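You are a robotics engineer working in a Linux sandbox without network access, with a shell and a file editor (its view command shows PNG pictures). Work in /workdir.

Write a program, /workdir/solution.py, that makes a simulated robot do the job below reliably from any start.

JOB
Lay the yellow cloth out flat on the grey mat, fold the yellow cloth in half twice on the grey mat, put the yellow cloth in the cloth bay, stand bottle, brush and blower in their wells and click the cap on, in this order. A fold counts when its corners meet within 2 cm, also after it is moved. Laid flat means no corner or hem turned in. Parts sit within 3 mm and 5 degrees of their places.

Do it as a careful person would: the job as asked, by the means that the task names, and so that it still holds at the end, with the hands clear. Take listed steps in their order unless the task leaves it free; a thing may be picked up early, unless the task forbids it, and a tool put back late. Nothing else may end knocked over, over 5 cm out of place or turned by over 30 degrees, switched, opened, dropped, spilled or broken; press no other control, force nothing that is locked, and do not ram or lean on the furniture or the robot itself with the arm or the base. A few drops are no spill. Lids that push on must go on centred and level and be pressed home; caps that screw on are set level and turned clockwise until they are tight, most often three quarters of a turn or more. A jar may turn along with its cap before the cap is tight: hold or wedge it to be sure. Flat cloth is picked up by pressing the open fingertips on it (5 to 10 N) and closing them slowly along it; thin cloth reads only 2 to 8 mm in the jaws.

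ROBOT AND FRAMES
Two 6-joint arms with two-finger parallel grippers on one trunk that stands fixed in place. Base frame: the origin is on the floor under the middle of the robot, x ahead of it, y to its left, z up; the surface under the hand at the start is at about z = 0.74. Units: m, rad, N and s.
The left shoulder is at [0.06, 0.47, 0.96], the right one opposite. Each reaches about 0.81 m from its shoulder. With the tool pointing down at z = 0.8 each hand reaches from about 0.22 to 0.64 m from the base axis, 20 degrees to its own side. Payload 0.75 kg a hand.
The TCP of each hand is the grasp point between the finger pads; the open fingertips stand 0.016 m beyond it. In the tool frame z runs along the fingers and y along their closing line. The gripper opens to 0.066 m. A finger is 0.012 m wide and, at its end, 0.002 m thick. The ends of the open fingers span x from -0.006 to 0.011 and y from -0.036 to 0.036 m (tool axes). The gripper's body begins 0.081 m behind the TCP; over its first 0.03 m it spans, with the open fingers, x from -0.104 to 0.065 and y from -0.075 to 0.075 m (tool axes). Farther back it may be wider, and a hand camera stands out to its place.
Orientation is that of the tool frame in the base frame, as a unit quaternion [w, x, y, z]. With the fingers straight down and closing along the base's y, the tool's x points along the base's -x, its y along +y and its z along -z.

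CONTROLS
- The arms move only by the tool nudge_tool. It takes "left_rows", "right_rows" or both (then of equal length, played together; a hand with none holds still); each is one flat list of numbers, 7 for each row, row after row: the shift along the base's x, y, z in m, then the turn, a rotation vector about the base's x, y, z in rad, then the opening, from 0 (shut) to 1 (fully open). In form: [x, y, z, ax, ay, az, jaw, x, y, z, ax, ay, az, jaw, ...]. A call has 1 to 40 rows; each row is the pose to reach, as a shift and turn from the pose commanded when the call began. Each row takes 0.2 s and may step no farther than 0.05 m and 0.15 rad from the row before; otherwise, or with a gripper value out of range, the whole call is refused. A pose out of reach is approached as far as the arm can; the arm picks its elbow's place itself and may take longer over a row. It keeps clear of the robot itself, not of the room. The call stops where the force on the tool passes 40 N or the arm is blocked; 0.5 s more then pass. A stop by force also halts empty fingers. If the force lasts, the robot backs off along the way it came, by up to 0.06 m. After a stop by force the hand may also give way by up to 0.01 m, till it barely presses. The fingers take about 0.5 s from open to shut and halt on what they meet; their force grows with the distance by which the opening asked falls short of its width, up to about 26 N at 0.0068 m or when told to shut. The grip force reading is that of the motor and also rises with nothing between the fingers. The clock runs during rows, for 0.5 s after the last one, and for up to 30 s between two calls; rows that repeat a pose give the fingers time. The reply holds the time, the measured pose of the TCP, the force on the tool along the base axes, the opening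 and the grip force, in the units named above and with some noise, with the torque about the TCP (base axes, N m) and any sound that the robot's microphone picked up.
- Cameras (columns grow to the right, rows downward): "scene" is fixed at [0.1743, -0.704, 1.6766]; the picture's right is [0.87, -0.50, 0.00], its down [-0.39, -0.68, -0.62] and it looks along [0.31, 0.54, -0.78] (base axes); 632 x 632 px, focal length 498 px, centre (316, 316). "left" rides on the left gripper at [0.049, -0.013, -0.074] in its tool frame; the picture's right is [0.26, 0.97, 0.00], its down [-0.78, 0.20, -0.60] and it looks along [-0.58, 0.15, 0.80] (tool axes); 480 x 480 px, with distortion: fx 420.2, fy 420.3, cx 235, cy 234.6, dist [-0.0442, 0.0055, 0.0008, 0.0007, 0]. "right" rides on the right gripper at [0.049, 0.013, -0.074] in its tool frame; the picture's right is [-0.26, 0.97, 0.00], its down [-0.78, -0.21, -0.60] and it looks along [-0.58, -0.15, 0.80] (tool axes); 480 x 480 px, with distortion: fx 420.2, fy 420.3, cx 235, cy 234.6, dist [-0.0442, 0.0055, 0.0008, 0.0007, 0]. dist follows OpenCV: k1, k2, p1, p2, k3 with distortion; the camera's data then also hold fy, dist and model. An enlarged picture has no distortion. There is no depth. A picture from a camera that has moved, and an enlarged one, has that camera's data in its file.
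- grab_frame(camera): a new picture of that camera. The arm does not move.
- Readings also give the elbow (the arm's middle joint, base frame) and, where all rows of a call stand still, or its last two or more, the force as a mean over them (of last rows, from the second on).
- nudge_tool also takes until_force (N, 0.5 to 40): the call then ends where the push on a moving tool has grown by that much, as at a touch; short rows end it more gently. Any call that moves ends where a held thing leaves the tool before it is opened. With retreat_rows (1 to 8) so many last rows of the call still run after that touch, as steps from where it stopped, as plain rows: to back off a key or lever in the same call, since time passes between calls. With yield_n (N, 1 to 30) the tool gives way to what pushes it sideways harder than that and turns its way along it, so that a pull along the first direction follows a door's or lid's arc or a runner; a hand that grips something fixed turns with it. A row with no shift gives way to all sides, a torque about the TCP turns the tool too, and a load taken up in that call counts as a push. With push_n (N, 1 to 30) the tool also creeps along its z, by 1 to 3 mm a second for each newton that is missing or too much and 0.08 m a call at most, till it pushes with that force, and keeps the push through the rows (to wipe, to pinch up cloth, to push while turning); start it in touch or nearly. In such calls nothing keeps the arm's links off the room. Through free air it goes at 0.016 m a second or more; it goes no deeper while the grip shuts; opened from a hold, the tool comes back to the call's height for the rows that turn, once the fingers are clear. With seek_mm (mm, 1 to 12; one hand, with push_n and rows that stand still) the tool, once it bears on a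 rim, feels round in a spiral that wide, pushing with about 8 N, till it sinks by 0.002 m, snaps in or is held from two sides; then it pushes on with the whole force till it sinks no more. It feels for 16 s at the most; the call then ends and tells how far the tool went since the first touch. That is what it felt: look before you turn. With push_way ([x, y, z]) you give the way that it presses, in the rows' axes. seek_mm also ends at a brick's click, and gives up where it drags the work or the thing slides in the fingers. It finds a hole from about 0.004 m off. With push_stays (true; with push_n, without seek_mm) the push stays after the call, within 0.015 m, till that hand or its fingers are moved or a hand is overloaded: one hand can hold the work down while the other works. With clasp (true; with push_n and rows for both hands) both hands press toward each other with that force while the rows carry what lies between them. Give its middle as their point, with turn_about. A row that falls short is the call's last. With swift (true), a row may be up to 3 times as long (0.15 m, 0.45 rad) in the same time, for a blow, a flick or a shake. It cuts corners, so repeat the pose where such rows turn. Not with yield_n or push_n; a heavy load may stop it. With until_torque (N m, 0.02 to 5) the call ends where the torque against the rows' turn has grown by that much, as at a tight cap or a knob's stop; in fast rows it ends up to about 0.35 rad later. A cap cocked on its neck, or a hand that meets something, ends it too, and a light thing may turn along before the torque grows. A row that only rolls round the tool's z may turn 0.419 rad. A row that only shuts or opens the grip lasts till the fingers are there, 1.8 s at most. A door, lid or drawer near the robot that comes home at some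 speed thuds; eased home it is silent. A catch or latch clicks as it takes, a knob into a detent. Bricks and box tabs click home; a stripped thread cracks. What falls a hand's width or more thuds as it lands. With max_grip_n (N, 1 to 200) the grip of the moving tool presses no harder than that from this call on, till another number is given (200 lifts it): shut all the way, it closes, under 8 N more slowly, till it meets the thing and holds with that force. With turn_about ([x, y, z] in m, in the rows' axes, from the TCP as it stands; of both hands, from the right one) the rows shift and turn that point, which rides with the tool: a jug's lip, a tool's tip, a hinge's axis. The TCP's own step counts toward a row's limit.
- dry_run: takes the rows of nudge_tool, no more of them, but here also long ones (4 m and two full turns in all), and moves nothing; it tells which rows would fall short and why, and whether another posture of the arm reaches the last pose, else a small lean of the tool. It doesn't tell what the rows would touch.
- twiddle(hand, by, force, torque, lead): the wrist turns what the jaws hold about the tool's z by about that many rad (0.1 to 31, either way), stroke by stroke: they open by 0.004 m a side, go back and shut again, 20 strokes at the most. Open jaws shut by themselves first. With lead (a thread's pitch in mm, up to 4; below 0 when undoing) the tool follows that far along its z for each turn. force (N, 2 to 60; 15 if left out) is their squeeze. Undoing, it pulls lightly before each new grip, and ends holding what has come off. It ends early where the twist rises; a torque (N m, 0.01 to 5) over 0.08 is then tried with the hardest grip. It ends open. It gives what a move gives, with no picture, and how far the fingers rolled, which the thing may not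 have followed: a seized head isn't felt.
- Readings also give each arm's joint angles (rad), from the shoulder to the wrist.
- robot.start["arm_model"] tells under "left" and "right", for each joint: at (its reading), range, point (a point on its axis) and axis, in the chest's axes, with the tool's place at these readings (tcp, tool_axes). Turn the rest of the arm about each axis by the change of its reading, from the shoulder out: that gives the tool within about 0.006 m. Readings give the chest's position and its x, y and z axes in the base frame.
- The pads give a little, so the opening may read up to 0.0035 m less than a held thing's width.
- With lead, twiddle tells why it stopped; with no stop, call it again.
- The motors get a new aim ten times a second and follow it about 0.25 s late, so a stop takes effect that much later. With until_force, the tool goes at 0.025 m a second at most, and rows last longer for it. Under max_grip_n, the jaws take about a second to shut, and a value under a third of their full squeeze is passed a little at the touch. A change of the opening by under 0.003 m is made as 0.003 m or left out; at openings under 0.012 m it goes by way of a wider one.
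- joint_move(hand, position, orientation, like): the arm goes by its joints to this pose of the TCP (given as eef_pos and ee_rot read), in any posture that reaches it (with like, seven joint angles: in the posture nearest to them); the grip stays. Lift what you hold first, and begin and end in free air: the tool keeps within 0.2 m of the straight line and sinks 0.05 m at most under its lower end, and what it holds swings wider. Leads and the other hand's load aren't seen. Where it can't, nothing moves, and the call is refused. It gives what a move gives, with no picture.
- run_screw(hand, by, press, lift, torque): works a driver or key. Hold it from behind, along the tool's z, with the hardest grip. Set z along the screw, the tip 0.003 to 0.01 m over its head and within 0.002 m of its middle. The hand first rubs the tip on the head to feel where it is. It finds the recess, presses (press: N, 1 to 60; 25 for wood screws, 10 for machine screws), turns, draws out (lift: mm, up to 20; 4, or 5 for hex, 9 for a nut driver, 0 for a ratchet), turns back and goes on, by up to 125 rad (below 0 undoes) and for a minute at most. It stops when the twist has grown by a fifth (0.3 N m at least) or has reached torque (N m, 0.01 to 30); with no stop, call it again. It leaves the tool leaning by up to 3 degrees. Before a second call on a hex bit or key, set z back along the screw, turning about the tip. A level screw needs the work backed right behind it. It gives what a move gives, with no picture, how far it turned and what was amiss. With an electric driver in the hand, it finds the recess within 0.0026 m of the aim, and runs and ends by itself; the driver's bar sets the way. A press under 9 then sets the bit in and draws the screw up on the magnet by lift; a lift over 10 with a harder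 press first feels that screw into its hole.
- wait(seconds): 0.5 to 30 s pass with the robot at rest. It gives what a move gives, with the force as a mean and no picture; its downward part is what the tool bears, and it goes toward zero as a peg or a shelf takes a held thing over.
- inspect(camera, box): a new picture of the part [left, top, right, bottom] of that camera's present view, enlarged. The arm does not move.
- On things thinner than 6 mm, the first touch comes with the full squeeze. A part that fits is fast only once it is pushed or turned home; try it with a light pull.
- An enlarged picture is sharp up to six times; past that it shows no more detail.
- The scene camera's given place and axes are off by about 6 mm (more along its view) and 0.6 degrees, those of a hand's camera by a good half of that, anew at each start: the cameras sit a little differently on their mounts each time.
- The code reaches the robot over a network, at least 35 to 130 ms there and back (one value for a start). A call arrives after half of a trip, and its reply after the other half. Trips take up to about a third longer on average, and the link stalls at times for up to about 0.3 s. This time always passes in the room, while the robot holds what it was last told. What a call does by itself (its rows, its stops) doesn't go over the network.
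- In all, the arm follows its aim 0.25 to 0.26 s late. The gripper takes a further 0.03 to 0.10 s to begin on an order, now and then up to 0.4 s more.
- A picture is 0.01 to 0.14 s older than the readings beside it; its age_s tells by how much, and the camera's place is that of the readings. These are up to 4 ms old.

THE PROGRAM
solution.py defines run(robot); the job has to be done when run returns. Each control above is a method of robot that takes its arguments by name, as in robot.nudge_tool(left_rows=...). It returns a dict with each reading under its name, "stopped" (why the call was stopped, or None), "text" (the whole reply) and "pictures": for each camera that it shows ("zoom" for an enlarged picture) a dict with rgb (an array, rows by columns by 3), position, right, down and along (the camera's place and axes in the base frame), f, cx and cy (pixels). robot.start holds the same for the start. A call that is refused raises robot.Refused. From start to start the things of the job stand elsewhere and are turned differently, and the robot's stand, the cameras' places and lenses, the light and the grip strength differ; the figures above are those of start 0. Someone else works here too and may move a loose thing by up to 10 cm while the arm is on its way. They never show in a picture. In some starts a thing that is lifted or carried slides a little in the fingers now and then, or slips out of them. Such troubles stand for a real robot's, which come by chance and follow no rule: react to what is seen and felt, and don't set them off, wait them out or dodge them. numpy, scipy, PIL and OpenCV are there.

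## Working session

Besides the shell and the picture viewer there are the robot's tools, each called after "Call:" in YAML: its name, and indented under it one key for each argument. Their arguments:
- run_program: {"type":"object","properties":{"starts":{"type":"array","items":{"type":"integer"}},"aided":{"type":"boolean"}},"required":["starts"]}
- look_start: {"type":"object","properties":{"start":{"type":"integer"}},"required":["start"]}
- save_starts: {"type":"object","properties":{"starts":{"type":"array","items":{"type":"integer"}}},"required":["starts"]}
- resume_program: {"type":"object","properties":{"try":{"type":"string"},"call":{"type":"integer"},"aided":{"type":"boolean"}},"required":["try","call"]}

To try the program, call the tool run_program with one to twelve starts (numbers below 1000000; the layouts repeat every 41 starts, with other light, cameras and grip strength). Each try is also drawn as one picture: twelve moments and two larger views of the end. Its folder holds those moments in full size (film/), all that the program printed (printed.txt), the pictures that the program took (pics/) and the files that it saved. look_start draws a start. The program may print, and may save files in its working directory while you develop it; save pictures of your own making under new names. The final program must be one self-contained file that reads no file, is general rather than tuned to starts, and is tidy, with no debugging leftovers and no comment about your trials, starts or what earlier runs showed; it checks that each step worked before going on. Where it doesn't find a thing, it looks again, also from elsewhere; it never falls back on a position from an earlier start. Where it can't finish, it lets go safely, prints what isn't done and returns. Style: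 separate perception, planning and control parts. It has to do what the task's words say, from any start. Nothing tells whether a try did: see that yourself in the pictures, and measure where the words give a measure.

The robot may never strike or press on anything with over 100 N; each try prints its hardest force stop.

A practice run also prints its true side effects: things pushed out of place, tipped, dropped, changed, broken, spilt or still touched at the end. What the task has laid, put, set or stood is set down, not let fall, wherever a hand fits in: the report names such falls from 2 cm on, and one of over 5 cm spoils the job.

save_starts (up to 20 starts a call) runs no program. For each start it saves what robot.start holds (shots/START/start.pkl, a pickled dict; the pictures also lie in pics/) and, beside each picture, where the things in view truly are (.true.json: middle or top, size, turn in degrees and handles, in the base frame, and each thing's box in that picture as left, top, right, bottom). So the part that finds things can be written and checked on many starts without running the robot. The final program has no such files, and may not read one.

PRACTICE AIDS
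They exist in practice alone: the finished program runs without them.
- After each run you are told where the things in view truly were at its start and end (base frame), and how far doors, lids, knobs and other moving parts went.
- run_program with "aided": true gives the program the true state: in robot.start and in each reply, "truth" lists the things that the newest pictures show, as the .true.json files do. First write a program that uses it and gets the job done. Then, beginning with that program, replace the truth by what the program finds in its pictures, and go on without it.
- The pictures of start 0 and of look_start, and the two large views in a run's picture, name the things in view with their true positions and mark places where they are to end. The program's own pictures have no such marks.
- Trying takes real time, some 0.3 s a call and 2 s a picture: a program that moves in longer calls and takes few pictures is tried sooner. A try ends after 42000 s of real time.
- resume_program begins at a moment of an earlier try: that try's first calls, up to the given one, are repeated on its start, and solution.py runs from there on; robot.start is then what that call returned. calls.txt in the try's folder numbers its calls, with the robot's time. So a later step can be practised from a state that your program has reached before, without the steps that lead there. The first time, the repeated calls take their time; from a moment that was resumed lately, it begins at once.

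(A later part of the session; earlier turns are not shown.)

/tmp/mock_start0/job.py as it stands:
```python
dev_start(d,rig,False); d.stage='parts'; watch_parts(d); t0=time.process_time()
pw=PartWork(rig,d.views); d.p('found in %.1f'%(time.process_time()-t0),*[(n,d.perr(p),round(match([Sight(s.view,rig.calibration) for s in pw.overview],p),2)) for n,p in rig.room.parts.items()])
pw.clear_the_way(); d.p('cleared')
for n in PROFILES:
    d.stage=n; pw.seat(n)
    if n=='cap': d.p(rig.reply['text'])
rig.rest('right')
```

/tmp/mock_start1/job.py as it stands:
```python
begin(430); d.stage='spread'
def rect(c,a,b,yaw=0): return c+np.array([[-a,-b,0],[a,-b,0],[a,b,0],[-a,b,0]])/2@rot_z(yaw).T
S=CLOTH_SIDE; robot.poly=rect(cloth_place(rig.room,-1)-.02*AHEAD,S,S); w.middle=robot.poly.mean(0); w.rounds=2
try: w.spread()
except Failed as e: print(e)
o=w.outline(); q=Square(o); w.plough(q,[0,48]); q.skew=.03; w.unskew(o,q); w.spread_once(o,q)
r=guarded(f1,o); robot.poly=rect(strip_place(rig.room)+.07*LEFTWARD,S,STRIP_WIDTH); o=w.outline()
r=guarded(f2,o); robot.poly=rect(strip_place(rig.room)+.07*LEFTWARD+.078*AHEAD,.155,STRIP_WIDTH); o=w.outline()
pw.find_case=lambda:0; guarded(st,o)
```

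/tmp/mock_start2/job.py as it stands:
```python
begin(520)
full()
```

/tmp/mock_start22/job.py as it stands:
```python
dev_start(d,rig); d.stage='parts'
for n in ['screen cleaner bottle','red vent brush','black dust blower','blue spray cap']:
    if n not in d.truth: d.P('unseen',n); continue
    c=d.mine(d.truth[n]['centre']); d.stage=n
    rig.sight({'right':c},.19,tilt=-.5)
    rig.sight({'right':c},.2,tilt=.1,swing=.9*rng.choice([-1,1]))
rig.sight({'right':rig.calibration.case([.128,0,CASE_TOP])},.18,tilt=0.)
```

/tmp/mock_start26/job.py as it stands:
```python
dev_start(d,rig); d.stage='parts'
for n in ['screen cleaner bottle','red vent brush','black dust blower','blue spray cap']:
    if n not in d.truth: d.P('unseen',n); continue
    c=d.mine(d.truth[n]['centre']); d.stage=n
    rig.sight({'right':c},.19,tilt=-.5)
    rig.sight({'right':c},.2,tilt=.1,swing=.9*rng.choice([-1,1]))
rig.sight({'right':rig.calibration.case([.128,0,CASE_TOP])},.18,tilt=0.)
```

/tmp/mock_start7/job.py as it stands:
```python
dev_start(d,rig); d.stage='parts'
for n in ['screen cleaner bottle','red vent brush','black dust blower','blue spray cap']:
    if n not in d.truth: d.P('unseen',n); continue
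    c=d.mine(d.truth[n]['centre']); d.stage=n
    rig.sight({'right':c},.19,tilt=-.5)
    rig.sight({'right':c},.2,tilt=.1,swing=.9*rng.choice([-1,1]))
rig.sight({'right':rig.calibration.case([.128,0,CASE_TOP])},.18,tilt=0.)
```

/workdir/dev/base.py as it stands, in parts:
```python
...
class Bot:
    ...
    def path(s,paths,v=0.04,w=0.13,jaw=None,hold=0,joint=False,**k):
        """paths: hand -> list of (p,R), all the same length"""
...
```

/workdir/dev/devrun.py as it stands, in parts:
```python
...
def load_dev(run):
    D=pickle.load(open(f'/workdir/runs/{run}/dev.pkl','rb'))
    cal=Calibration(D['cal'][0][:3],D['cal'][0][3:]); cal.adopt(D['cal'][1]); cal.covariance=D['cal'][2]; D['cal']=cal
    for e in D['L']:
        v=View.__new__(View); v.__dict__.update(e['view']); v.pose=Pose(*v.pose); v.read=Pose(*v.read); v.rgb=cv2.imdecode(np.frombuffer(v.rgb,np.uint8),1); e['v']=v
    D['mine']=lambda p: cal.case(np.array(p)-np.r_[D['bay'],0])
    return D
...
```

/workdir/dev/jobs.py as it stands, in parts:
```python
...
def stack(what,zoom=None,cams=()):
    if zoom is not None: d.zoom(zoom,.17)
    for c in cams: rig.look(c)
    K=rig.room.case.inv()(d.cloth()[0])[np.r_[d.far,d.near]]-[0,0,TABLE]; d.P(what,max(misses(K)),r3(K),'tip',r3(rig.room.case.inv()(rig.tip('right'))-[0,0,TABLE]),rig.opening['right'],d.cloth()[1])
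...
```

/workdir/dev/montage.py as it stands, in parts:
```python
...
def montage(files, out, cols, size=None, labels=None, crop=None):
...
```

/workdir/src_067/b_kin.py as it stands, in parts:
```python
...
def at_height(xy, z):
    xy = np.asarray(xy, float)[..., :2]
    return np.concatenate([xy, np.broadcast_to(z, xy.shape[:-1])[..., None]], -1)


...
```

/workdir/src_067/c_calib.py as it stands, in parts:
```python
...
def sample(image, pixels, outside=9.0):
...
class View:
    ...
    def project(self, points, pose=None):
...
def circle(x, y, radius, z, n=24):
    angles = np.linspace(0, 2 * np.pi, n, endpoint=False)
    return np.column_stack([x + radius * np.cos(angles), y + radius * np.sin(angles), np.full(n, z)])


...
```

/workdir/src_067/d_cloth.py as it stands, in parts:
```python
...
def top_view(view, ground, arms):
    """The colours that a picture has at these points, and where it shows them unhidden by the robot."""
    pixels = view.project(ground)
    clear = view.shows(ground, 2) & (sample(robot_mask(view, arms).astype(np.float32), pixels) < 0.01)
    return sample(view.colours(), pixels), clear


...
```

```bash
cd /workdir; python dev/story.py 067_144:0:640 067_157:0:640 067_162:0:640 067_155:0:640
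```

```text
== 067_144:0:640
 42: A0.23 pinch l0@24/2.0
 72: A0.41 !!STOP stopped in row 3 (right hand): the held thing left the  pinch r0@23/1.7
 90: A0.53 pinch r0@23/1.7 l3@19/7.5 str 265 => lay (opposite)
 124: A0.84 sk-2.2 z[10,6,18,1] sup0.59 q-1.8 [53,52,1,4] {0:53,16:52,9:54} T[97,103,7,2] pinch l2@20/2.9 r1@17/3.2 str 244 => lay (opposite)
 168: A0.83 sk-2.1 z[2,4,18,4] sup0.61 q1.8 [66,46,1,4] {0:66,16:46} T[92,98,14,4] E[] [,,r69 s53,l82 r98 s105] => draw [37, 29]
 190: A0.82 sk-1.6 z[2,4,4,3] sup0.55 q-2.5 [6,8,51,55] {32:51,48:55,52:10} T[37,57,49,55] pinch l2@19/2.0 r1@15/3.8 str 221 => lay (opposite)
 229: A0.73 sk-15.8 z[1,21,2,4] sup0.41 q-2.0 [80,52,55,9] {0:80,16:52,32:55,48:9,26:40} T[142,106,114,8] pinch l3@18/2.6
 267: A0.68 pinch r3@34/0.0 pinch r3@44/0.0 !!FAILED spread a pinch came up empty ['spread_once', 'take_fr
 296: A0.64 sup0.32 q0.8 [21,1,110,113] {0:21,32:110,48:113} T[81,60,170,158] pinch l2@22/3.5 r1@60/0.0 pinch l2@23/3.5 r1@58/0.0 !!FAILED spread a pinch came up empty ['spread_once', 'pinch_t
 336: A0.66 sup0.31 q5.5 [27,24,131,95] {0:27,16:24,32:131,48:95} T[84,56,191,137] pinch r0@23/3.2
 367: A0.31 pinch r0@72/2.6 l2@23/2.9 str 365 => lay (opposite)
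 405: A0.38 pinch l1@46/0.0 r0@40/2.3 pinch l1@43/4.9 r0@40/2.3 str 298 => lay (opposite)
 467: A0.59 pinch l2@8/7.0 r3@21/6.1 str 298 => lay (opposite)
 517: A0.97 sk5.4 z[1,16,1,1] sup0.86 q0.7 [6,4,9,24] {32:9,48:24} T[3,14,7,33] E[] [r105 s108,l52 s106,r109 s115,]
== 067_157:0:640
 54: A0.21 pinch l0@33/6.2
 84: A0.40 pinch r0@33/4.7
 108: A0.44 pinch r0@34/3.7 l3@23/3.1 str 281 => lay (opposite)
 156: A0.71 sk1.4 z[1,1,9,1] sup0.44 q-4.0 [22,115,37,7] {0:22,16:115,32:37,36:13} T[20,112,60,5] pinch l2@26/3.7 r1@11/2.5 => lay (opposite)
 200: A0.95 sk-9.1 z[1,1,1,8] sup0.68 q-0.5 [18,8,19,11] {0:18,32:19,48:11} T[23,5,54,8] E[32] [l67 r115,l105 s105,r153 s-,l53] => draw [76, 9]
 222: A0.98 sk-8.1 z[1,1,1,6] sup0.87 q-0.3 [12,9,21,4] {0:12,32:21} T[14,5,53,1] E[0] [l114 r144 s154,l107 s110,,l85] => draw [-63, -3]
 246: A0.99 sk-8.6 z[2,1,1,5] sup0.90 q-1.5 [10,12,20,2] {16:12,32:20} T[12,9,53,0] E[0,32] [l122 r152,l109 s106,r156 s-,l102 r89] pinch l3@13/3.4 r2@10/3.1 => lay (opposite)
 293: A0.85 sk-9.0 z[9,12,12,1] sup0.53 q1.2 [14,23,59,9] {0:14,16:23,32:59,48:9,36:22} T[16,41,101,8] pinch l0@22/3.7 r1@18/3.1 !!STOP stopped in row 15 (left hand): the held thing left the  !!FAILED spread the cloth slipped out ['spread_once', 'lay', '
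 336: A0.61 pinch l0@28/2.8 r2@24/2.8 str 358 => lay (opposite)
 384: A0.59 pinch l3@18/3.4 r2@23/3.4 str 237 => lay (opposite)
 433: A0.72 sk-0.2 z[11,2,5,28] sup0.41 q-0.7 [44,5,34,80] {0:44,32:34,48:80,42:71,54:48} T[71,8,37,82] pinch l0@23/3.4 r1@12/2.8 => lay (opposite)
 483: A0.96 sk8.6 z[8,1,2,1] sup0.74 q0.2 [8,13,8,34] {16:13,48:34} T[3,16,6,58] E[] [r96 s110,l70 s30,r73 s107,] => draw [-77, -22]
 505: A0.97 sk7.5 z[8,1,2,1] sup0.83 q0.0 [6,9,6,31] {48:31} T[1,8,5,55] E[] [l76 r103,l98 s68,r92 s115,] => draw [75, -5]
== 067_162:0:640
 94: A0.23 pinch l0@23/1.8
 118: A0.35 pinch r0@20/2.7
 141: A0.39 pinch r0@20/1.5 l3@20/2.9 str 266 => lay (opposite)
 185: A0.87 sk-1.5 z[1,25,6,1] sup0.68 q-2.5 [21,43,34,4] {0:21,16:43,32:34,11:12,20:41} T[35,113,73,3] pinch l2@26/3.0 r1@3/3.9 => lay (opposite)
 231: A0.92 sk-6.2 z[1,6,3,18] sup0.72 q-1.0 [44,4,3,13] {0:44,48:13} T[61,8,2,12] E[] [,l87 s93,r93 s92,r54] => draw [60, 9]
 255: A0.99 sk-5.2 z[2,5,5,9] sup0.88 q-0.5 [20,3,2,4] {0:20} T[38,9,4,1] E[] [,l88 s95,r92 s97,r72] => draw [-37, -5]
 280: A1.00 sk-5.5 z[3,6,4,5] sup0.90 q-0.7 [19,4,2,2] {0:19} T[36,7,2,2] E[0] [s141,l87 s92,s98,r79] pinch l2@24/2.7 r3@8/0.0 pinch l2@24/2.9 r3@15/3.0 => lay (opposite)
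 346: A0.86 sk-2.6 z[3,1,16,24] sup0.66 q-0.5 [41,6,23,50] {0:41,32:23,48:50} T[71,4,37,94] pinch l1@22/3.3 r0@17/2.7 => lay (opposite)
 386: A0.93 sk-7.2 z[24,4,18,2] sup0.66 q-0.8 [13,10,26,3] {0:13,16:10,32:26,23:21} T[14,11,47,1] E[] [l99 s118,l73 s96,,l82] => draw [-58, -38]
 416: A0.99 sk-7.5 z[26,1,16,5] sup0.87 q-1.5 [14,7,19,2] {0:14,32:19} T[13,3,36,1] E[] [s128,l129 s106,s-,r98] => draw [42, 2]
 439: A1.00 sk-7.3 z[26,1,16,4] sup0.85 q-1.2 [16,4,17,2] {0:16,32:17} T[14,0,34,1] E[32] [r130 s128,l134 s114,r139 s132,r93] pinch l2@19/3.5 r3@30/4.1 => lay (opposite)
 473: A0.88 sk8.5 z[4,23,9,1] sup0.64 q0.5 [5,38,30,25] {16:38,32:30,48:25,20:39} T[3,89,64,39] pinch l1@5/5.0 r0@22/3.0 str 261 => lay (opposite)
 517: A0.83 sk6.0 z[10,2,6,1] sup0.50 q-1.0 [5,5,28,64] {32:28,48:64,43:45,53:34} T[2,6,32,78]
== 067_155:0:640
 73: A0.18 pinch l0@25/2.1
 100: A0.25 pinch r0@21/1.9
 118: A0.30 pinch r0@21/1.9 l3@17/2.5 str 272 => lay (opposite)
 166: A0.91 sk-6.1 z[1,6,35,1] sup0.62 q-1.2 [16,22,23,5] {0:16,16:22,32:23,28:38} T[16,24,55,3] pinch l2@25/3.2 r1@21/4.6 => lay (opposite)
 207: A0.95 sk-1.2 z[5,6,1,16] sup0.73 q-1.7 [14,2,3,19] {0:14,48:19} T[14,5,2,11] E[] [l141 r93 s77,l92 s88,r128 s109,l91 r66 s68] => draw [46, 5]
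 237: A0.99 sk-0.7 z[3,4,1,11] sup0.91 q-0.5 [8,4,4,8] {} T[8,4,3,4] E[0] [l150 r101 s85,l114 s94,r141 s114,l98 r75] => draw [-28, -4]
 261: A1.00 sk-1.0 z[2,4,1,5] sup0.92 q-0.8 [6,3,4,3] {} T[6,3,1,1] E[0] [l157 r107 s86,l110 s98,r141 s112,l98 r86 s82] pinch l2@20/3.2 r1@12/7.1 => lay (opposite)
 304: A0.90 sk2.0 z[3,4,36,8] sup0.74 q-0.5 [5,32,22,6] {16:32,32:22} T[2,65,49,4] pinch l3@21/2.3 r0@22/2.1 => lay (opposite)
 336: A0.95 sk2.2 z[13,11,3,8] sup0.70 q-0.5 [12,8,2,18] {0:12,48:18,52:13} T[7,17,4,12] E[16] [l40 r70 s78,l111 s132,r127 s109,l86 r97] => draw [33, 0]
 362: A1.00 sk2.6 z[8,11,4,7] sup0.91 q0.2 [5,5,0,7] {} T[0,15,4,4] E[16] [l55 r83 s81,l118 s136,r105 s100,l83 r98] => draw [-26, -2]
 384: A1.00 sk2.3 z[5,11,4,7] sup0.93 q0.3 [2,5,0,4] {} T[2,15,3,2] E[16] [l85 r94 s96,l118 s137,s100,l88 r100 s96] pinch l3@17/8.8 r0@22/2.7 => lay (opposite)
 422: A0.91 sk-11.1 z[9,13,28,5] sup0.70 q-1.5 [39,2,7,5] {0:39,24:30} T[55,10,39,3] pinch l2@15/3.4 r1@9/2.5 => lay (opposite)
 460: A0.87 sk-8.9 z[18,6,19,1] sup0.67 q1.2 [51,3,1,11] {0:51,48:11} T[76,8,15,10] => draw [55, 29]
 484: A0.99 sk-7.1 z[6,5,13,6] sup0.86 q0.0 [35,2,2,4] {0:35} T[52,4,6,2] => draw [-45, -29]
 506: A0.99 sk-7.6 z[4,5,12,5] sup0.85 q-1.5 [31,5,0,3] {0:31} T[48,7,6,2] => draw [39, 1]
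```

```bash
cd /workdir; cat dev/seq.py; python dev/story.py 067_135:0:275 067_137:0:197 067_147:0:255 067_125:0:224 067_127:0:257 067_148:0:329 067_142:0:237 067_160:0:270 | sed 's/ => lay (opposite)/ => lay/; s/ E\[\] \[[^]]*\]//' | cut -c1-175
```

```text
"""python seq.py out RUN from to cols size"""
import sys; sys.path.insert(0,'/workdir/dev')
from devrun import *
T=[]
for a in sys.argv[4:]:
    run,lo,hi=a.split(':')[:3]; cams=(a.split(':')+['lrs'])[3]; D=load_dev(run.replace('_','_start'))
    T+=[(e['v'].rgb,f"{run} {e['clock']:.0f} {e['v'].camera}") for e in D['L'] if float(lo)<=e['clock']<=float(hi) and e['v'].camera[0] in cams]
montage([t[0] for t in T],sys.argv[1],int(sys.argv[2]),int(sys.argv[3]),[t[1] for t in T]); print(len(T))
== 067_135:0:275
 43: A0.24 pinch l0@30/2.0
 70: A0.33 !!STOP stopped in row 3 (right hand): the held thing left the  pinch r0@26/1.5
 89: A0.42 pinch r0@27/1.5 l3@21/2.8 str 264 => lay
 136: A0.81 sk-8.4 z[1,41,22,1] sup0.46 q-1.7 [62,16,21,4] {0:62,16:16,32:21,5:51,25:30} T[68,63,60,3] pinch l2@26/2.7 r1@20/3.4 str 270 => lay
 182: A0.94 sk-1.5 z[1,4,6,16] sup0.67 q-2.8 [13,4,1,25] {0:13,48:25} T[8,5,6,17] => draw [34, -1]
 205: A1.01 sk-1.0 z[1,4,12,4] sup0.86 q-0.2 [10,1,4,3] {0:10} T[6,5,5,3] => draw [-30, -8]
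 230: A1.01 sk-0.8 z[1,4,11,3] sup0.88 q-1.0 [6,2,6,3] {} T[2,2,2,2] => draw [36, 1]
 251: A1.01 sk-0.6 z[1,6,5,3] sup0.86 q-0.3 [7,1,1,2] {} T[4,6,1,4] => unskew -2.3
 274: A1.01 sk0.8 z[1,5,6,3] sup0.91 q1.2 [5,1,1,1] {} T[4,4,3,4]
== 067_137:0:197
 42: A0.21 pinch l0@25/3.2
 66: A0.37 pinch r0@20/1.8
 86: A0.46 pinch r0@20/1.8 l3@25/3.2 str 267 => lay
 133: A0.97 sk-1.0 z[1,1,1,1] sup0.88 q-2.0 [8,14,5,5] {16:14} T[5,12,3,1] pinch l2@25/2.8 r1@22/3.2 => lay
 174: A0.95 sk0.9 z[12,1,1,1] sup0.77 q-0.7 [11,9,4,18] {0:11,16:9,48:18} T[6,9,2,17] => draw [38, 2]
 196: A0.99 sk-0.2 z[10,1,1,5] sup0.95 q0.2 [7,4,4,5] {} T[4,5,2,1]
== 067_147:0:255
 42: A0.19 pinch l0@37/6.0
 71: A0.35 pinch r0@20/2.0
 91: A0.51 pinch r0@20/2.0 l3@20/2.8 str 260 => lay
 131: A0.99 sk-3.3 z[1,4,24,1] sup0.81 q-2.5 [6,7,4,5] {12:11} T[4,10,14,3] pinch l2@24/3.0 r1@19/2.8 => lay
 170: A0.94 sk-5.1 z[2,6,6,7] sup0.64 q-2.0 [11,4,34,14] {0:11,32:34,48:14} T[6,6,39,12] => draw [40, 2]
 190: A0.98 sk-2.4 z[3,6,6,4] sup0.85 q-2.0 [1,2,12,5] {32:12,36:16} T[2,6,18,2] => draw [-41, 7]
 212: A1.01 sk-1.3 z[1,6,9,3] sup0.93 q-1.2 [3,1,2,4] {} T[3,4,4,1] => draw [59, 4]
 233: A1.01 sk-0.6 z[1,8,7,4] sup0.89 q-1.0 [1,0,3,4] {} T[5,5,4,2] => unskew -3.1
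 254: A1.00 sk1.2 z[1,8,9,4] sup0.94 q1.5 [2,1,2,2] {} T[3,5,5,1]
== 067_125:0:224
 74: A0.23 pinch l0@23/2.1
 98: A0.32 pinch r0@19/7.7
 122: A0.38 pinch r0@13/1.8 l3@22/2.9 str 274 => lay
 167: A0.99 sk-1.6 z[1,15,14,1] sup0.88 q-2.2 [7,4,1,4] {} T[5,10,3,4] pinch l2@25/2.5 r1@21/2.5 => lay
 200: A0.98 sk-0.5 z[5,11,16,6] sup0.84 q-0.3 [8,0,4,9] {48:9} T[7,8,7,8] => draw [27, 0]
 223: A1.00 sk-0.2 z[3,9,12,6] sup0.87 q-0.3 [2,1,3,6] {} T[0,7,4,4]
== 067_127:0:257
 70: A0.21 pinch l0@27/1.8
 95: A0.33 pinch r0@20/6.6
 119: A0.36 pinch r0@21/1.8 l3@24/3.4 str 261 => lay
 169: A0.86 sk-10.0 z[1,25,28,1] sup0.68 q-2.0 [10,29,53,7] {0:10,16:29,32:53} T[7,55,118,3] pinch l2@23/2.6 r1@21/3.0 => lay
 211: A0.94 sk-1.1 z[1,6,12,17] sup0.72 q-3.0 [8,4,5,24] {48:24} T[7,7,4,16] => draw [47, -7]
 235: A0.99 sk-0.4 z[1,5,7,10] sup0.91 q-0.8 [4,2,6,7] {} T[3,3,4,3] => unskew -2.8
 256: A1.00 sk0.5 z[1,5,7,7] sup0.94 q0.5 [2,1,2,4] {} T[5,5,4,1]
== 067_148:0:329
 67: A0.23 !!STOP stopped in row 2 (left hand): the held thing left the t pinch l0@19/1.8
 98: A0.28 pinch r0@21/2.0
 119: A0.46 pinch r0@21/1.8 l3@21/3.4 str 270 => lay
 160: A0.98 sk-13.6 z[1,10,13,1] sup0.84 q-3.0 [8,2,42,6] {32:42} T[5,11,94,3] !!FAILED spread the corner is no longer there ['spread_once', 
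 169: A0.97 sk-13.6 z[1,10,13,1] sup0.84 q-2.5 [9,4,45,5] {32:45} T[6,9,94,4] pinch l2@24/2.9 r1@21/3.4 => lay
 210: A0.97 sk-0.7 z[5,9,1,10] sup0.80 q-2.2 [6,4,7,19] {48:19} T[5,9,8,14] => draw [33, 4]
 233: A1.00 sk-0.2 z[4,9,2,7] sup0.89 q-1.0 [3,1,3,8] {} T[6,7,3,4] => unskew -3.1
 256: A1.00 sk0.8 z[1,8,2,7] sup0.88 q0.0 [3,1,4,5] {} T[8,6,3,2] => unskew -2.1
 279: A1.00 sk1.4 z[1,8,3,7] sup0.91 q0.2 [4,1,4,6] {} T[8,7,3,3] => draw [-23, -16]
 305: A1.01 sk0.8 z[2,9,2,4] sup0.89 q1.0 [4,3,2,1] {} T[3,3,3,3] => draw [37, 0]
 328: A1.01 sk0.7 z[1,7,3,5] sup0.90 q0.0 [2,2,2,3] {} T[8,8,2,1]
== 067_142:0:237
 73: A0.21 pinch l0@25/2.6
 104: A0.25 pinch r0@26/2.0
 120: A0.30 pinch r0@25/2.0 l3@22/2.6 str 256 => lay
 163: A0.90 sk-8.7 z[1,8,42,1] sup0.53 q3.5 [12,1,37,10] {0:12,32:37,48:10,37:37} T[10,5,99,11] !!FAILED spread the corner is no longer there ['spread_once', 
 173: A0.89 sk-8.7 z[1,8,42,1] sup0.53 q3.8 [12,0,54,9] {0:12,32:54,48:9,37:36} T[10,5,101,10] pinch l2@25/2.3 r1@24/2.6 => lay
 215: A0.97 sk-0.5 z[6,5,1,7] sup0.84 q-0.5 [11,6,5,7] {0:11} T[6,8,2,3] => draw [37, 6]
 236: A1.00 sk-0.1 z[5,7,1,6] sup0.90 q-0.5 [4,2,4,4] {} T[3,7,2,4]
== 067_160:0:270
 71: A0.18 pinch l0@24/6.8
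 100: A0.27 pinch r0@24/6.4
 124: A0.30 pinch r0@24/1.2 l3@24/2.4 str 275 => lay
 174: A0.97 sk-1.3 z[1,9,1,1] sup0.81 q-2.3 [8,5,6,8] {27:10} T[6,11,5,5] pinch l2@26/3.2 r1@24/2.8 => lay
 221: A0.97 sk-0.2 z[7,2,1,13] sup0.84 q-0.7 [7,6,2,7] {} T[4,4,2,8] => draw [36, 3]
 244: A1.00 sk-0.2 z[3,1,1,6] sup0.93 q-0.5 [3,5,2,3] {} T[1,2,3,0] => unskew -2.2
 269: A1.01 sk0.4 z[1,1,1,6] sup0.92 q0.2 [2,3,3,2] {} T[2,1,3,1]
```

```bash
cd /workdir/dev; python seq.py /tmp/a.png 6 300 067_144:85:235
```

```text
27
```

View /tmp/a.png

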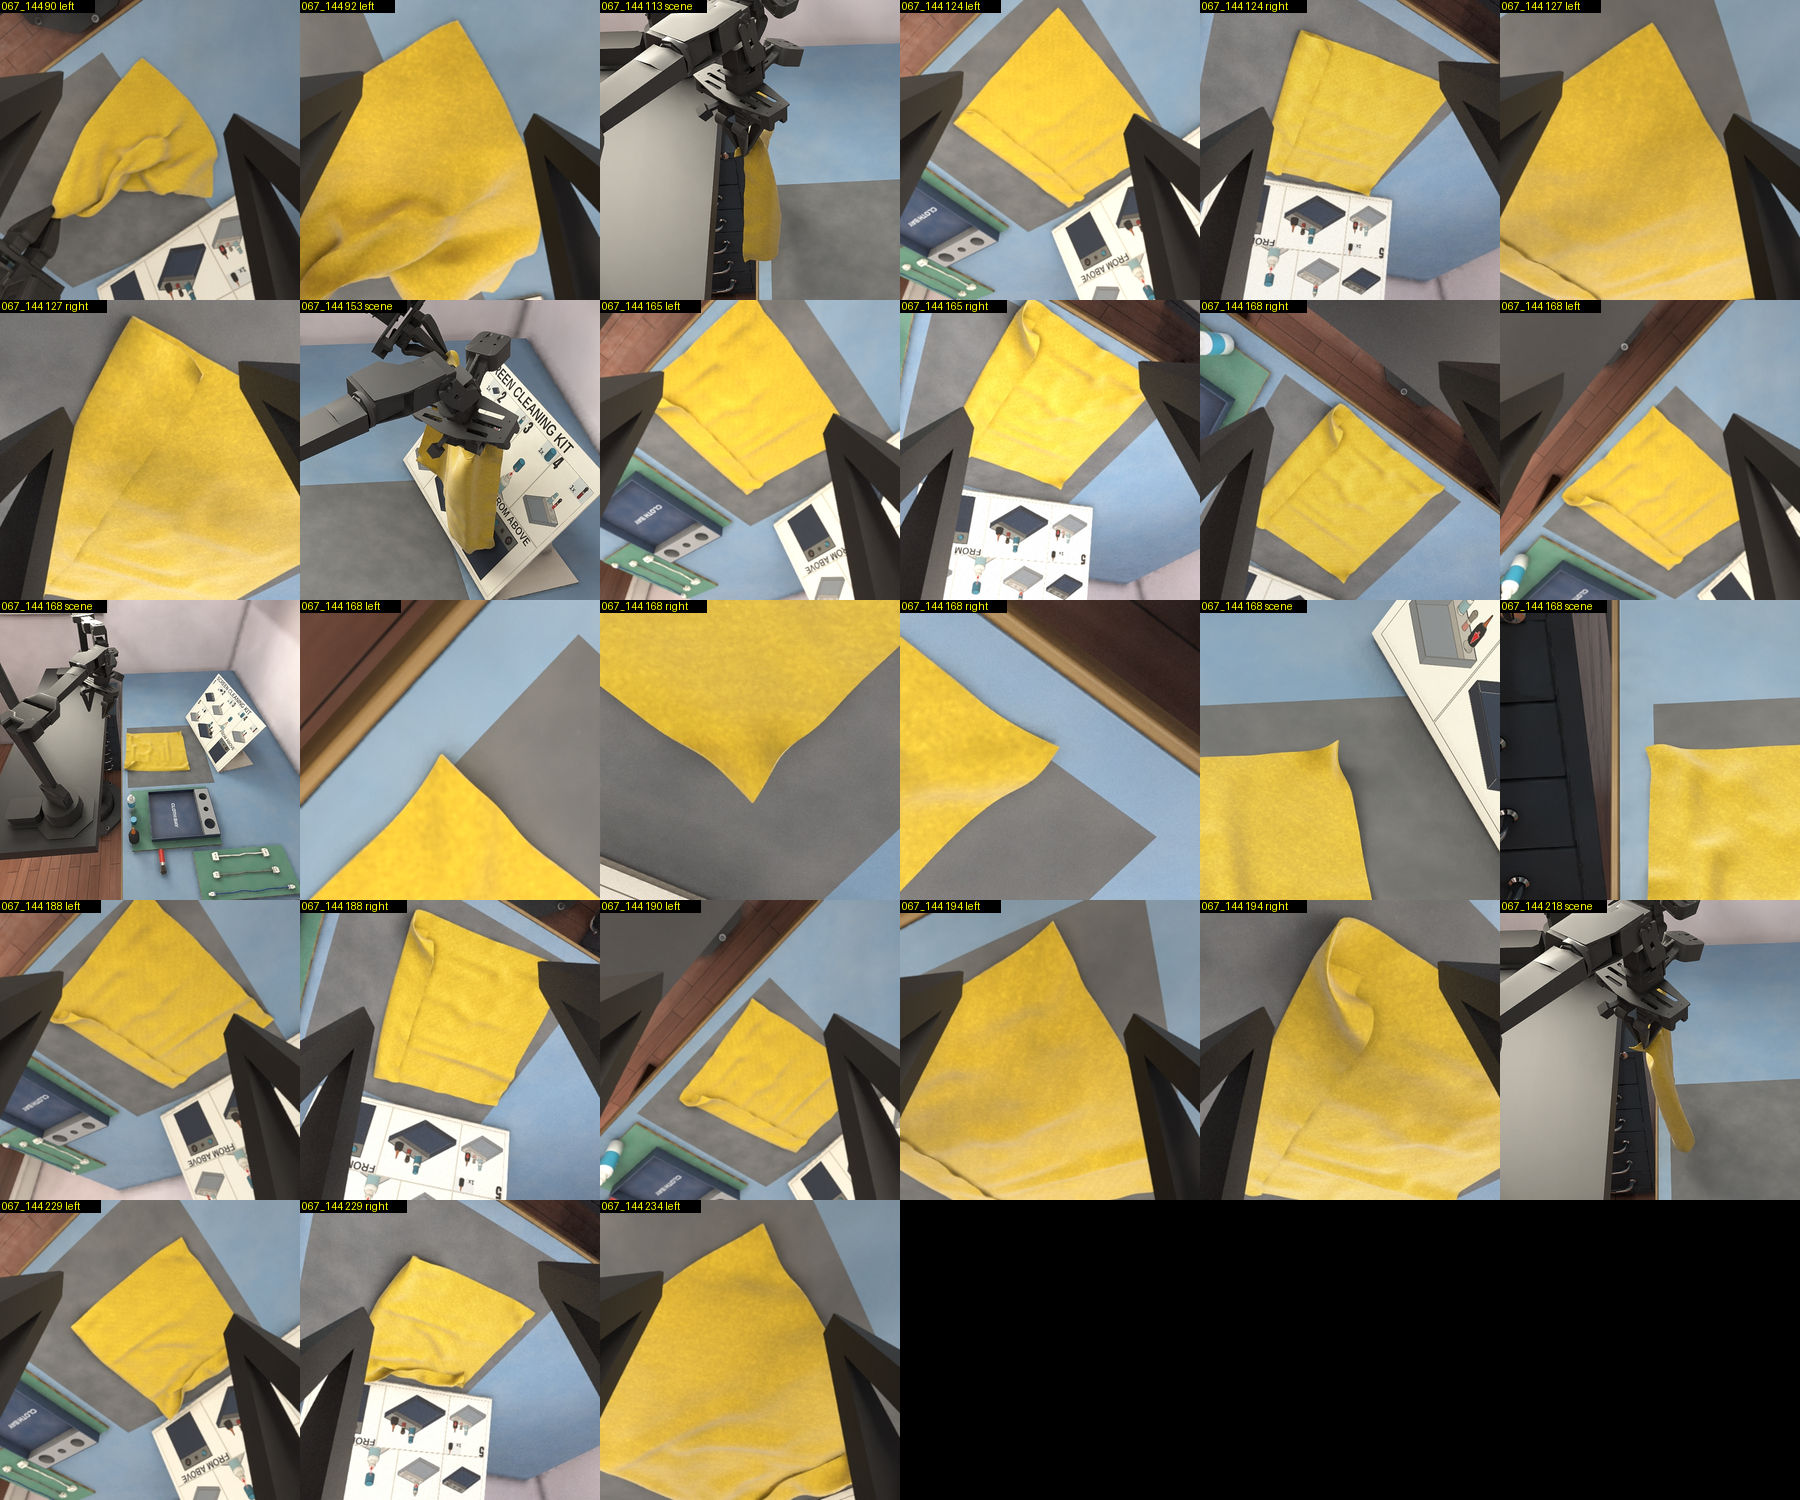

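```bash
cd /workdir/dev; cat > tops.py <<'E'
"""python tops.py out cols size RUN:from:to ... : top views of each outline, with true corners"""
import sys; sys.path.insert(0,'/workdir/dev')
from devrun import *
T=[];N=[]
for a in sys.argv[4:]:
    run,lo,hi=a.split(':')[:3]; D=load_dev(run.replace('_','_start')); cal=D['cal']
    for ev in [e for e in D['events'] if e['kind']=='outline']:
        L=[e for e in D['L'] if e['n']<=ev['n'] and e['v'].camera!='scene']; t=L[-1]['clock']
        if not float(lo)<=t<=float(hi): continue
        L=[e for e in L if e['clock']>t-6][-4:]
        c=ev['centre']; g=at_height(c[:2]+np.stack(np.meshgrid(np.linspace(.21,-.21,420),np.linspace(.21,-.21,420),indexing='ij'),-1),TABLE+.003)
        im=np.zeros((420,420,3),np.float32); 
        for e in L[::-1] if 'r' in a.split(':')[3:] else L:
            v=e['v']; px=v.project(g); clear=top_view(v,g,cal.arm)[1]; im[clear]=sample(v.rgb.astype(np.float32),px)[clear]
        y=im[(im[...,0]>1.5*im[...,2])].mean(0) if 1 else 0
        m=(im[...,0]>1.5*im[...,2]); im[m]=np.clip((im[m]-y)*2.2+y*.85,0,255)
        im=im.astype(np.uint8)
        for k,p in enumerate(ev['C']):
            q=(int(210-(p[1]-c[1])*1000),int(210-(p[0]-c[0])*1000)); cv2.circle(im,q,4,(255,0,0),1); cv2.putText(im,str(k),(q[0]+6,q[1]-4),0,.5,(255,0,0),1)
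        T.append(im); N.append(f'{run} {t:.0f}')
montage(T,sys.argv[1],int(sys.argv[2]),int(sys.argv[3]),N); print(len(T))
E
python tops.py /tmp/a.png 6 320 067_157:150:520 067_162:180:520
```

```text
20
```

View /tmp/a.png

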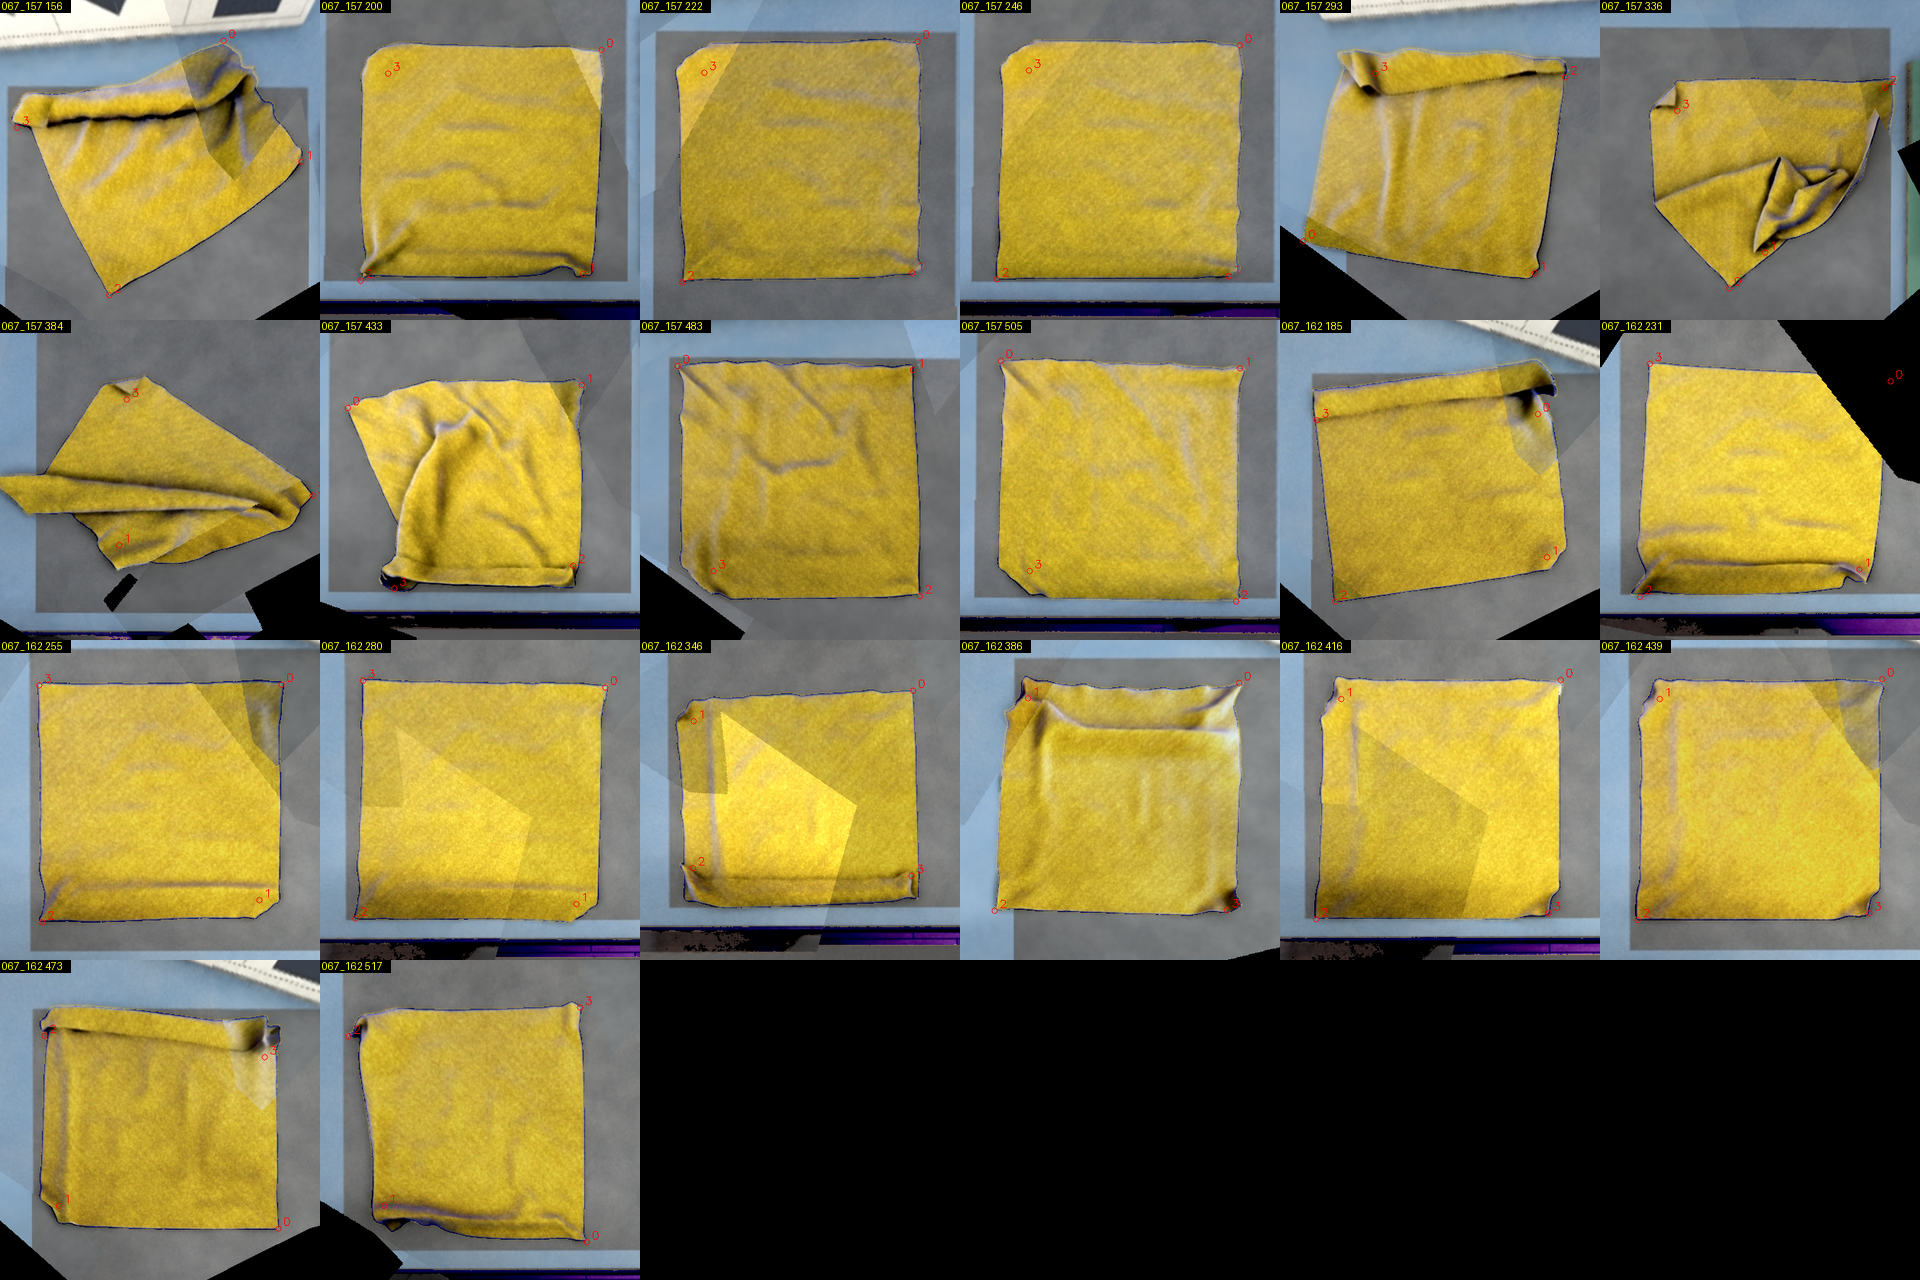

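```bash
cd /workdir; grep -l -i "plough\|sweep\|iron" runs/*/job.py src_*/*.py dev/*.py 2>/dev/null | tr '\n' ' '; echo; grep -n -i -A14 "def iron\|def plough\|def sweep" src_048/*.py src_049/*.py src_051/*.py src_052/*.py | cut -c1-190 | head -90
```

```text
runs/027_start2/job.py runs/028_start2/job.py runs/034_start2/job.py runs/035_start2/job.py runs/047_start1/job.py runs/047_start15/job.py runs/047_start17/job.py runs/047_start21/job.py runs/047_start23/job.py runs/047_start25/job.py runs/047_start27/job.py runs/047_start3/job.py runs/047_start33/job.py runs/047_start39/job.py runs/047_start6/job.py runs/047_start9/job.py runs/048_start0/job.py runs/048_start10/job.py runs/048_start11/job.py runs/048_start12/job.py runs/048_start13/job.py runs/048_start14/job.py runs/048_start16/job.py runs/048_start2/job.py runs/048_start4/job.py runs/048_start5/job.py runs/048_start7/job.py runs/048_start8/job.py src_048/l_plan_cloth.py src_048/n_cloth.py src_049/l_plan_cloth.py src_049/n_cloth.py dev/exp.py dev/jobs.py dev/lib.py dev/mock.py dev/t_fing.py dev/t_kin3.py 
src_048/n_cloth.py:280:    def plough(self, square, places):
src_048/n_cloth.py-281-        """Sweep what is turned over at these places on the rim outwards."""
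src_048/n_cloth.py-282-        rig, places = self.rig, sorted(places, key=lambda place: -square.lack[place])
src_048/n_cloth.py-283-        while places:
src_048/n_cloth.py-284-            holds, outs, joints = {}, {}, None
src_048/n_cloth.py-285-            for place in list(places):
src_048/n_cloth.py-286-                hand = HANDS[int(square.rim[place][1] < square.pose.p[1])]
src_048/n_cloth.py-287-                hold = None if hand in holds else plan_plough(self.room, hand, square, place, joints)
src_048/n_cloth.py-288-                if hold or not holds:
src_048/n_cloth.py-289-                    places.remove(place)
src_048/n_cloth.py-290-                if hold:
src_048/n_cloth.py-291-                    holds[hand], outs[hand] = hold, square.outward(place)
src_048/n_cloth.py-292-                    joints = {**rig.joints, hand: rig.arm(hand).joints(hold.pose)}
src_048/n_cloth.py-293-            if holds:
src_048/n_cloth.py-294-                self.approach(holds, {hand: 0.0 for hand in holds})
--
src_049/n_cloth.py:287:    def sweep(self, square, corner):
src_049/n_cloth.py-288-        """Sweep a corner that is turned up outwards, while the other hand holds the far end of its hem down."""
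src_049/n_cloth.py-289-        self.stroke(plan_sweep(self.room, square, corner))
src_049/n_cloth.py-290-
src_049/n_cloth.py-291-    def on_mat(self, points):
src_049/n_cloth.py-292-        return np.abs(self.calibration.mat.inv()(points)[:, :2]).max() < MAT_HALF
src_049/n_cloth.py-293-
src_049/n_cloth.py-294-    def spread(self):
src_049/n_cloth.py-295-        """Lay the cloth and tidy it, again and again, until it is flat on the mat. Gives its outline."""
src_049/n_cloth.py-296-        steps, way, trailing = [], 1, 0
src_049/n_cloth.py-297-        for _ in range(self.rounds):
src_049/n_cloth.py-298-            outline = self.outline()
src_049/n_cloth.py-299-            square = Square(outline, way * AHEAD) if outline.area > 0.62 * CLOTH_SIDE ** 2 else None
src_049/n_cloth.py-300-            square = square if square is not None and square.support > 0.3 else None
src_049/n_cloth.py-301-            try:
```

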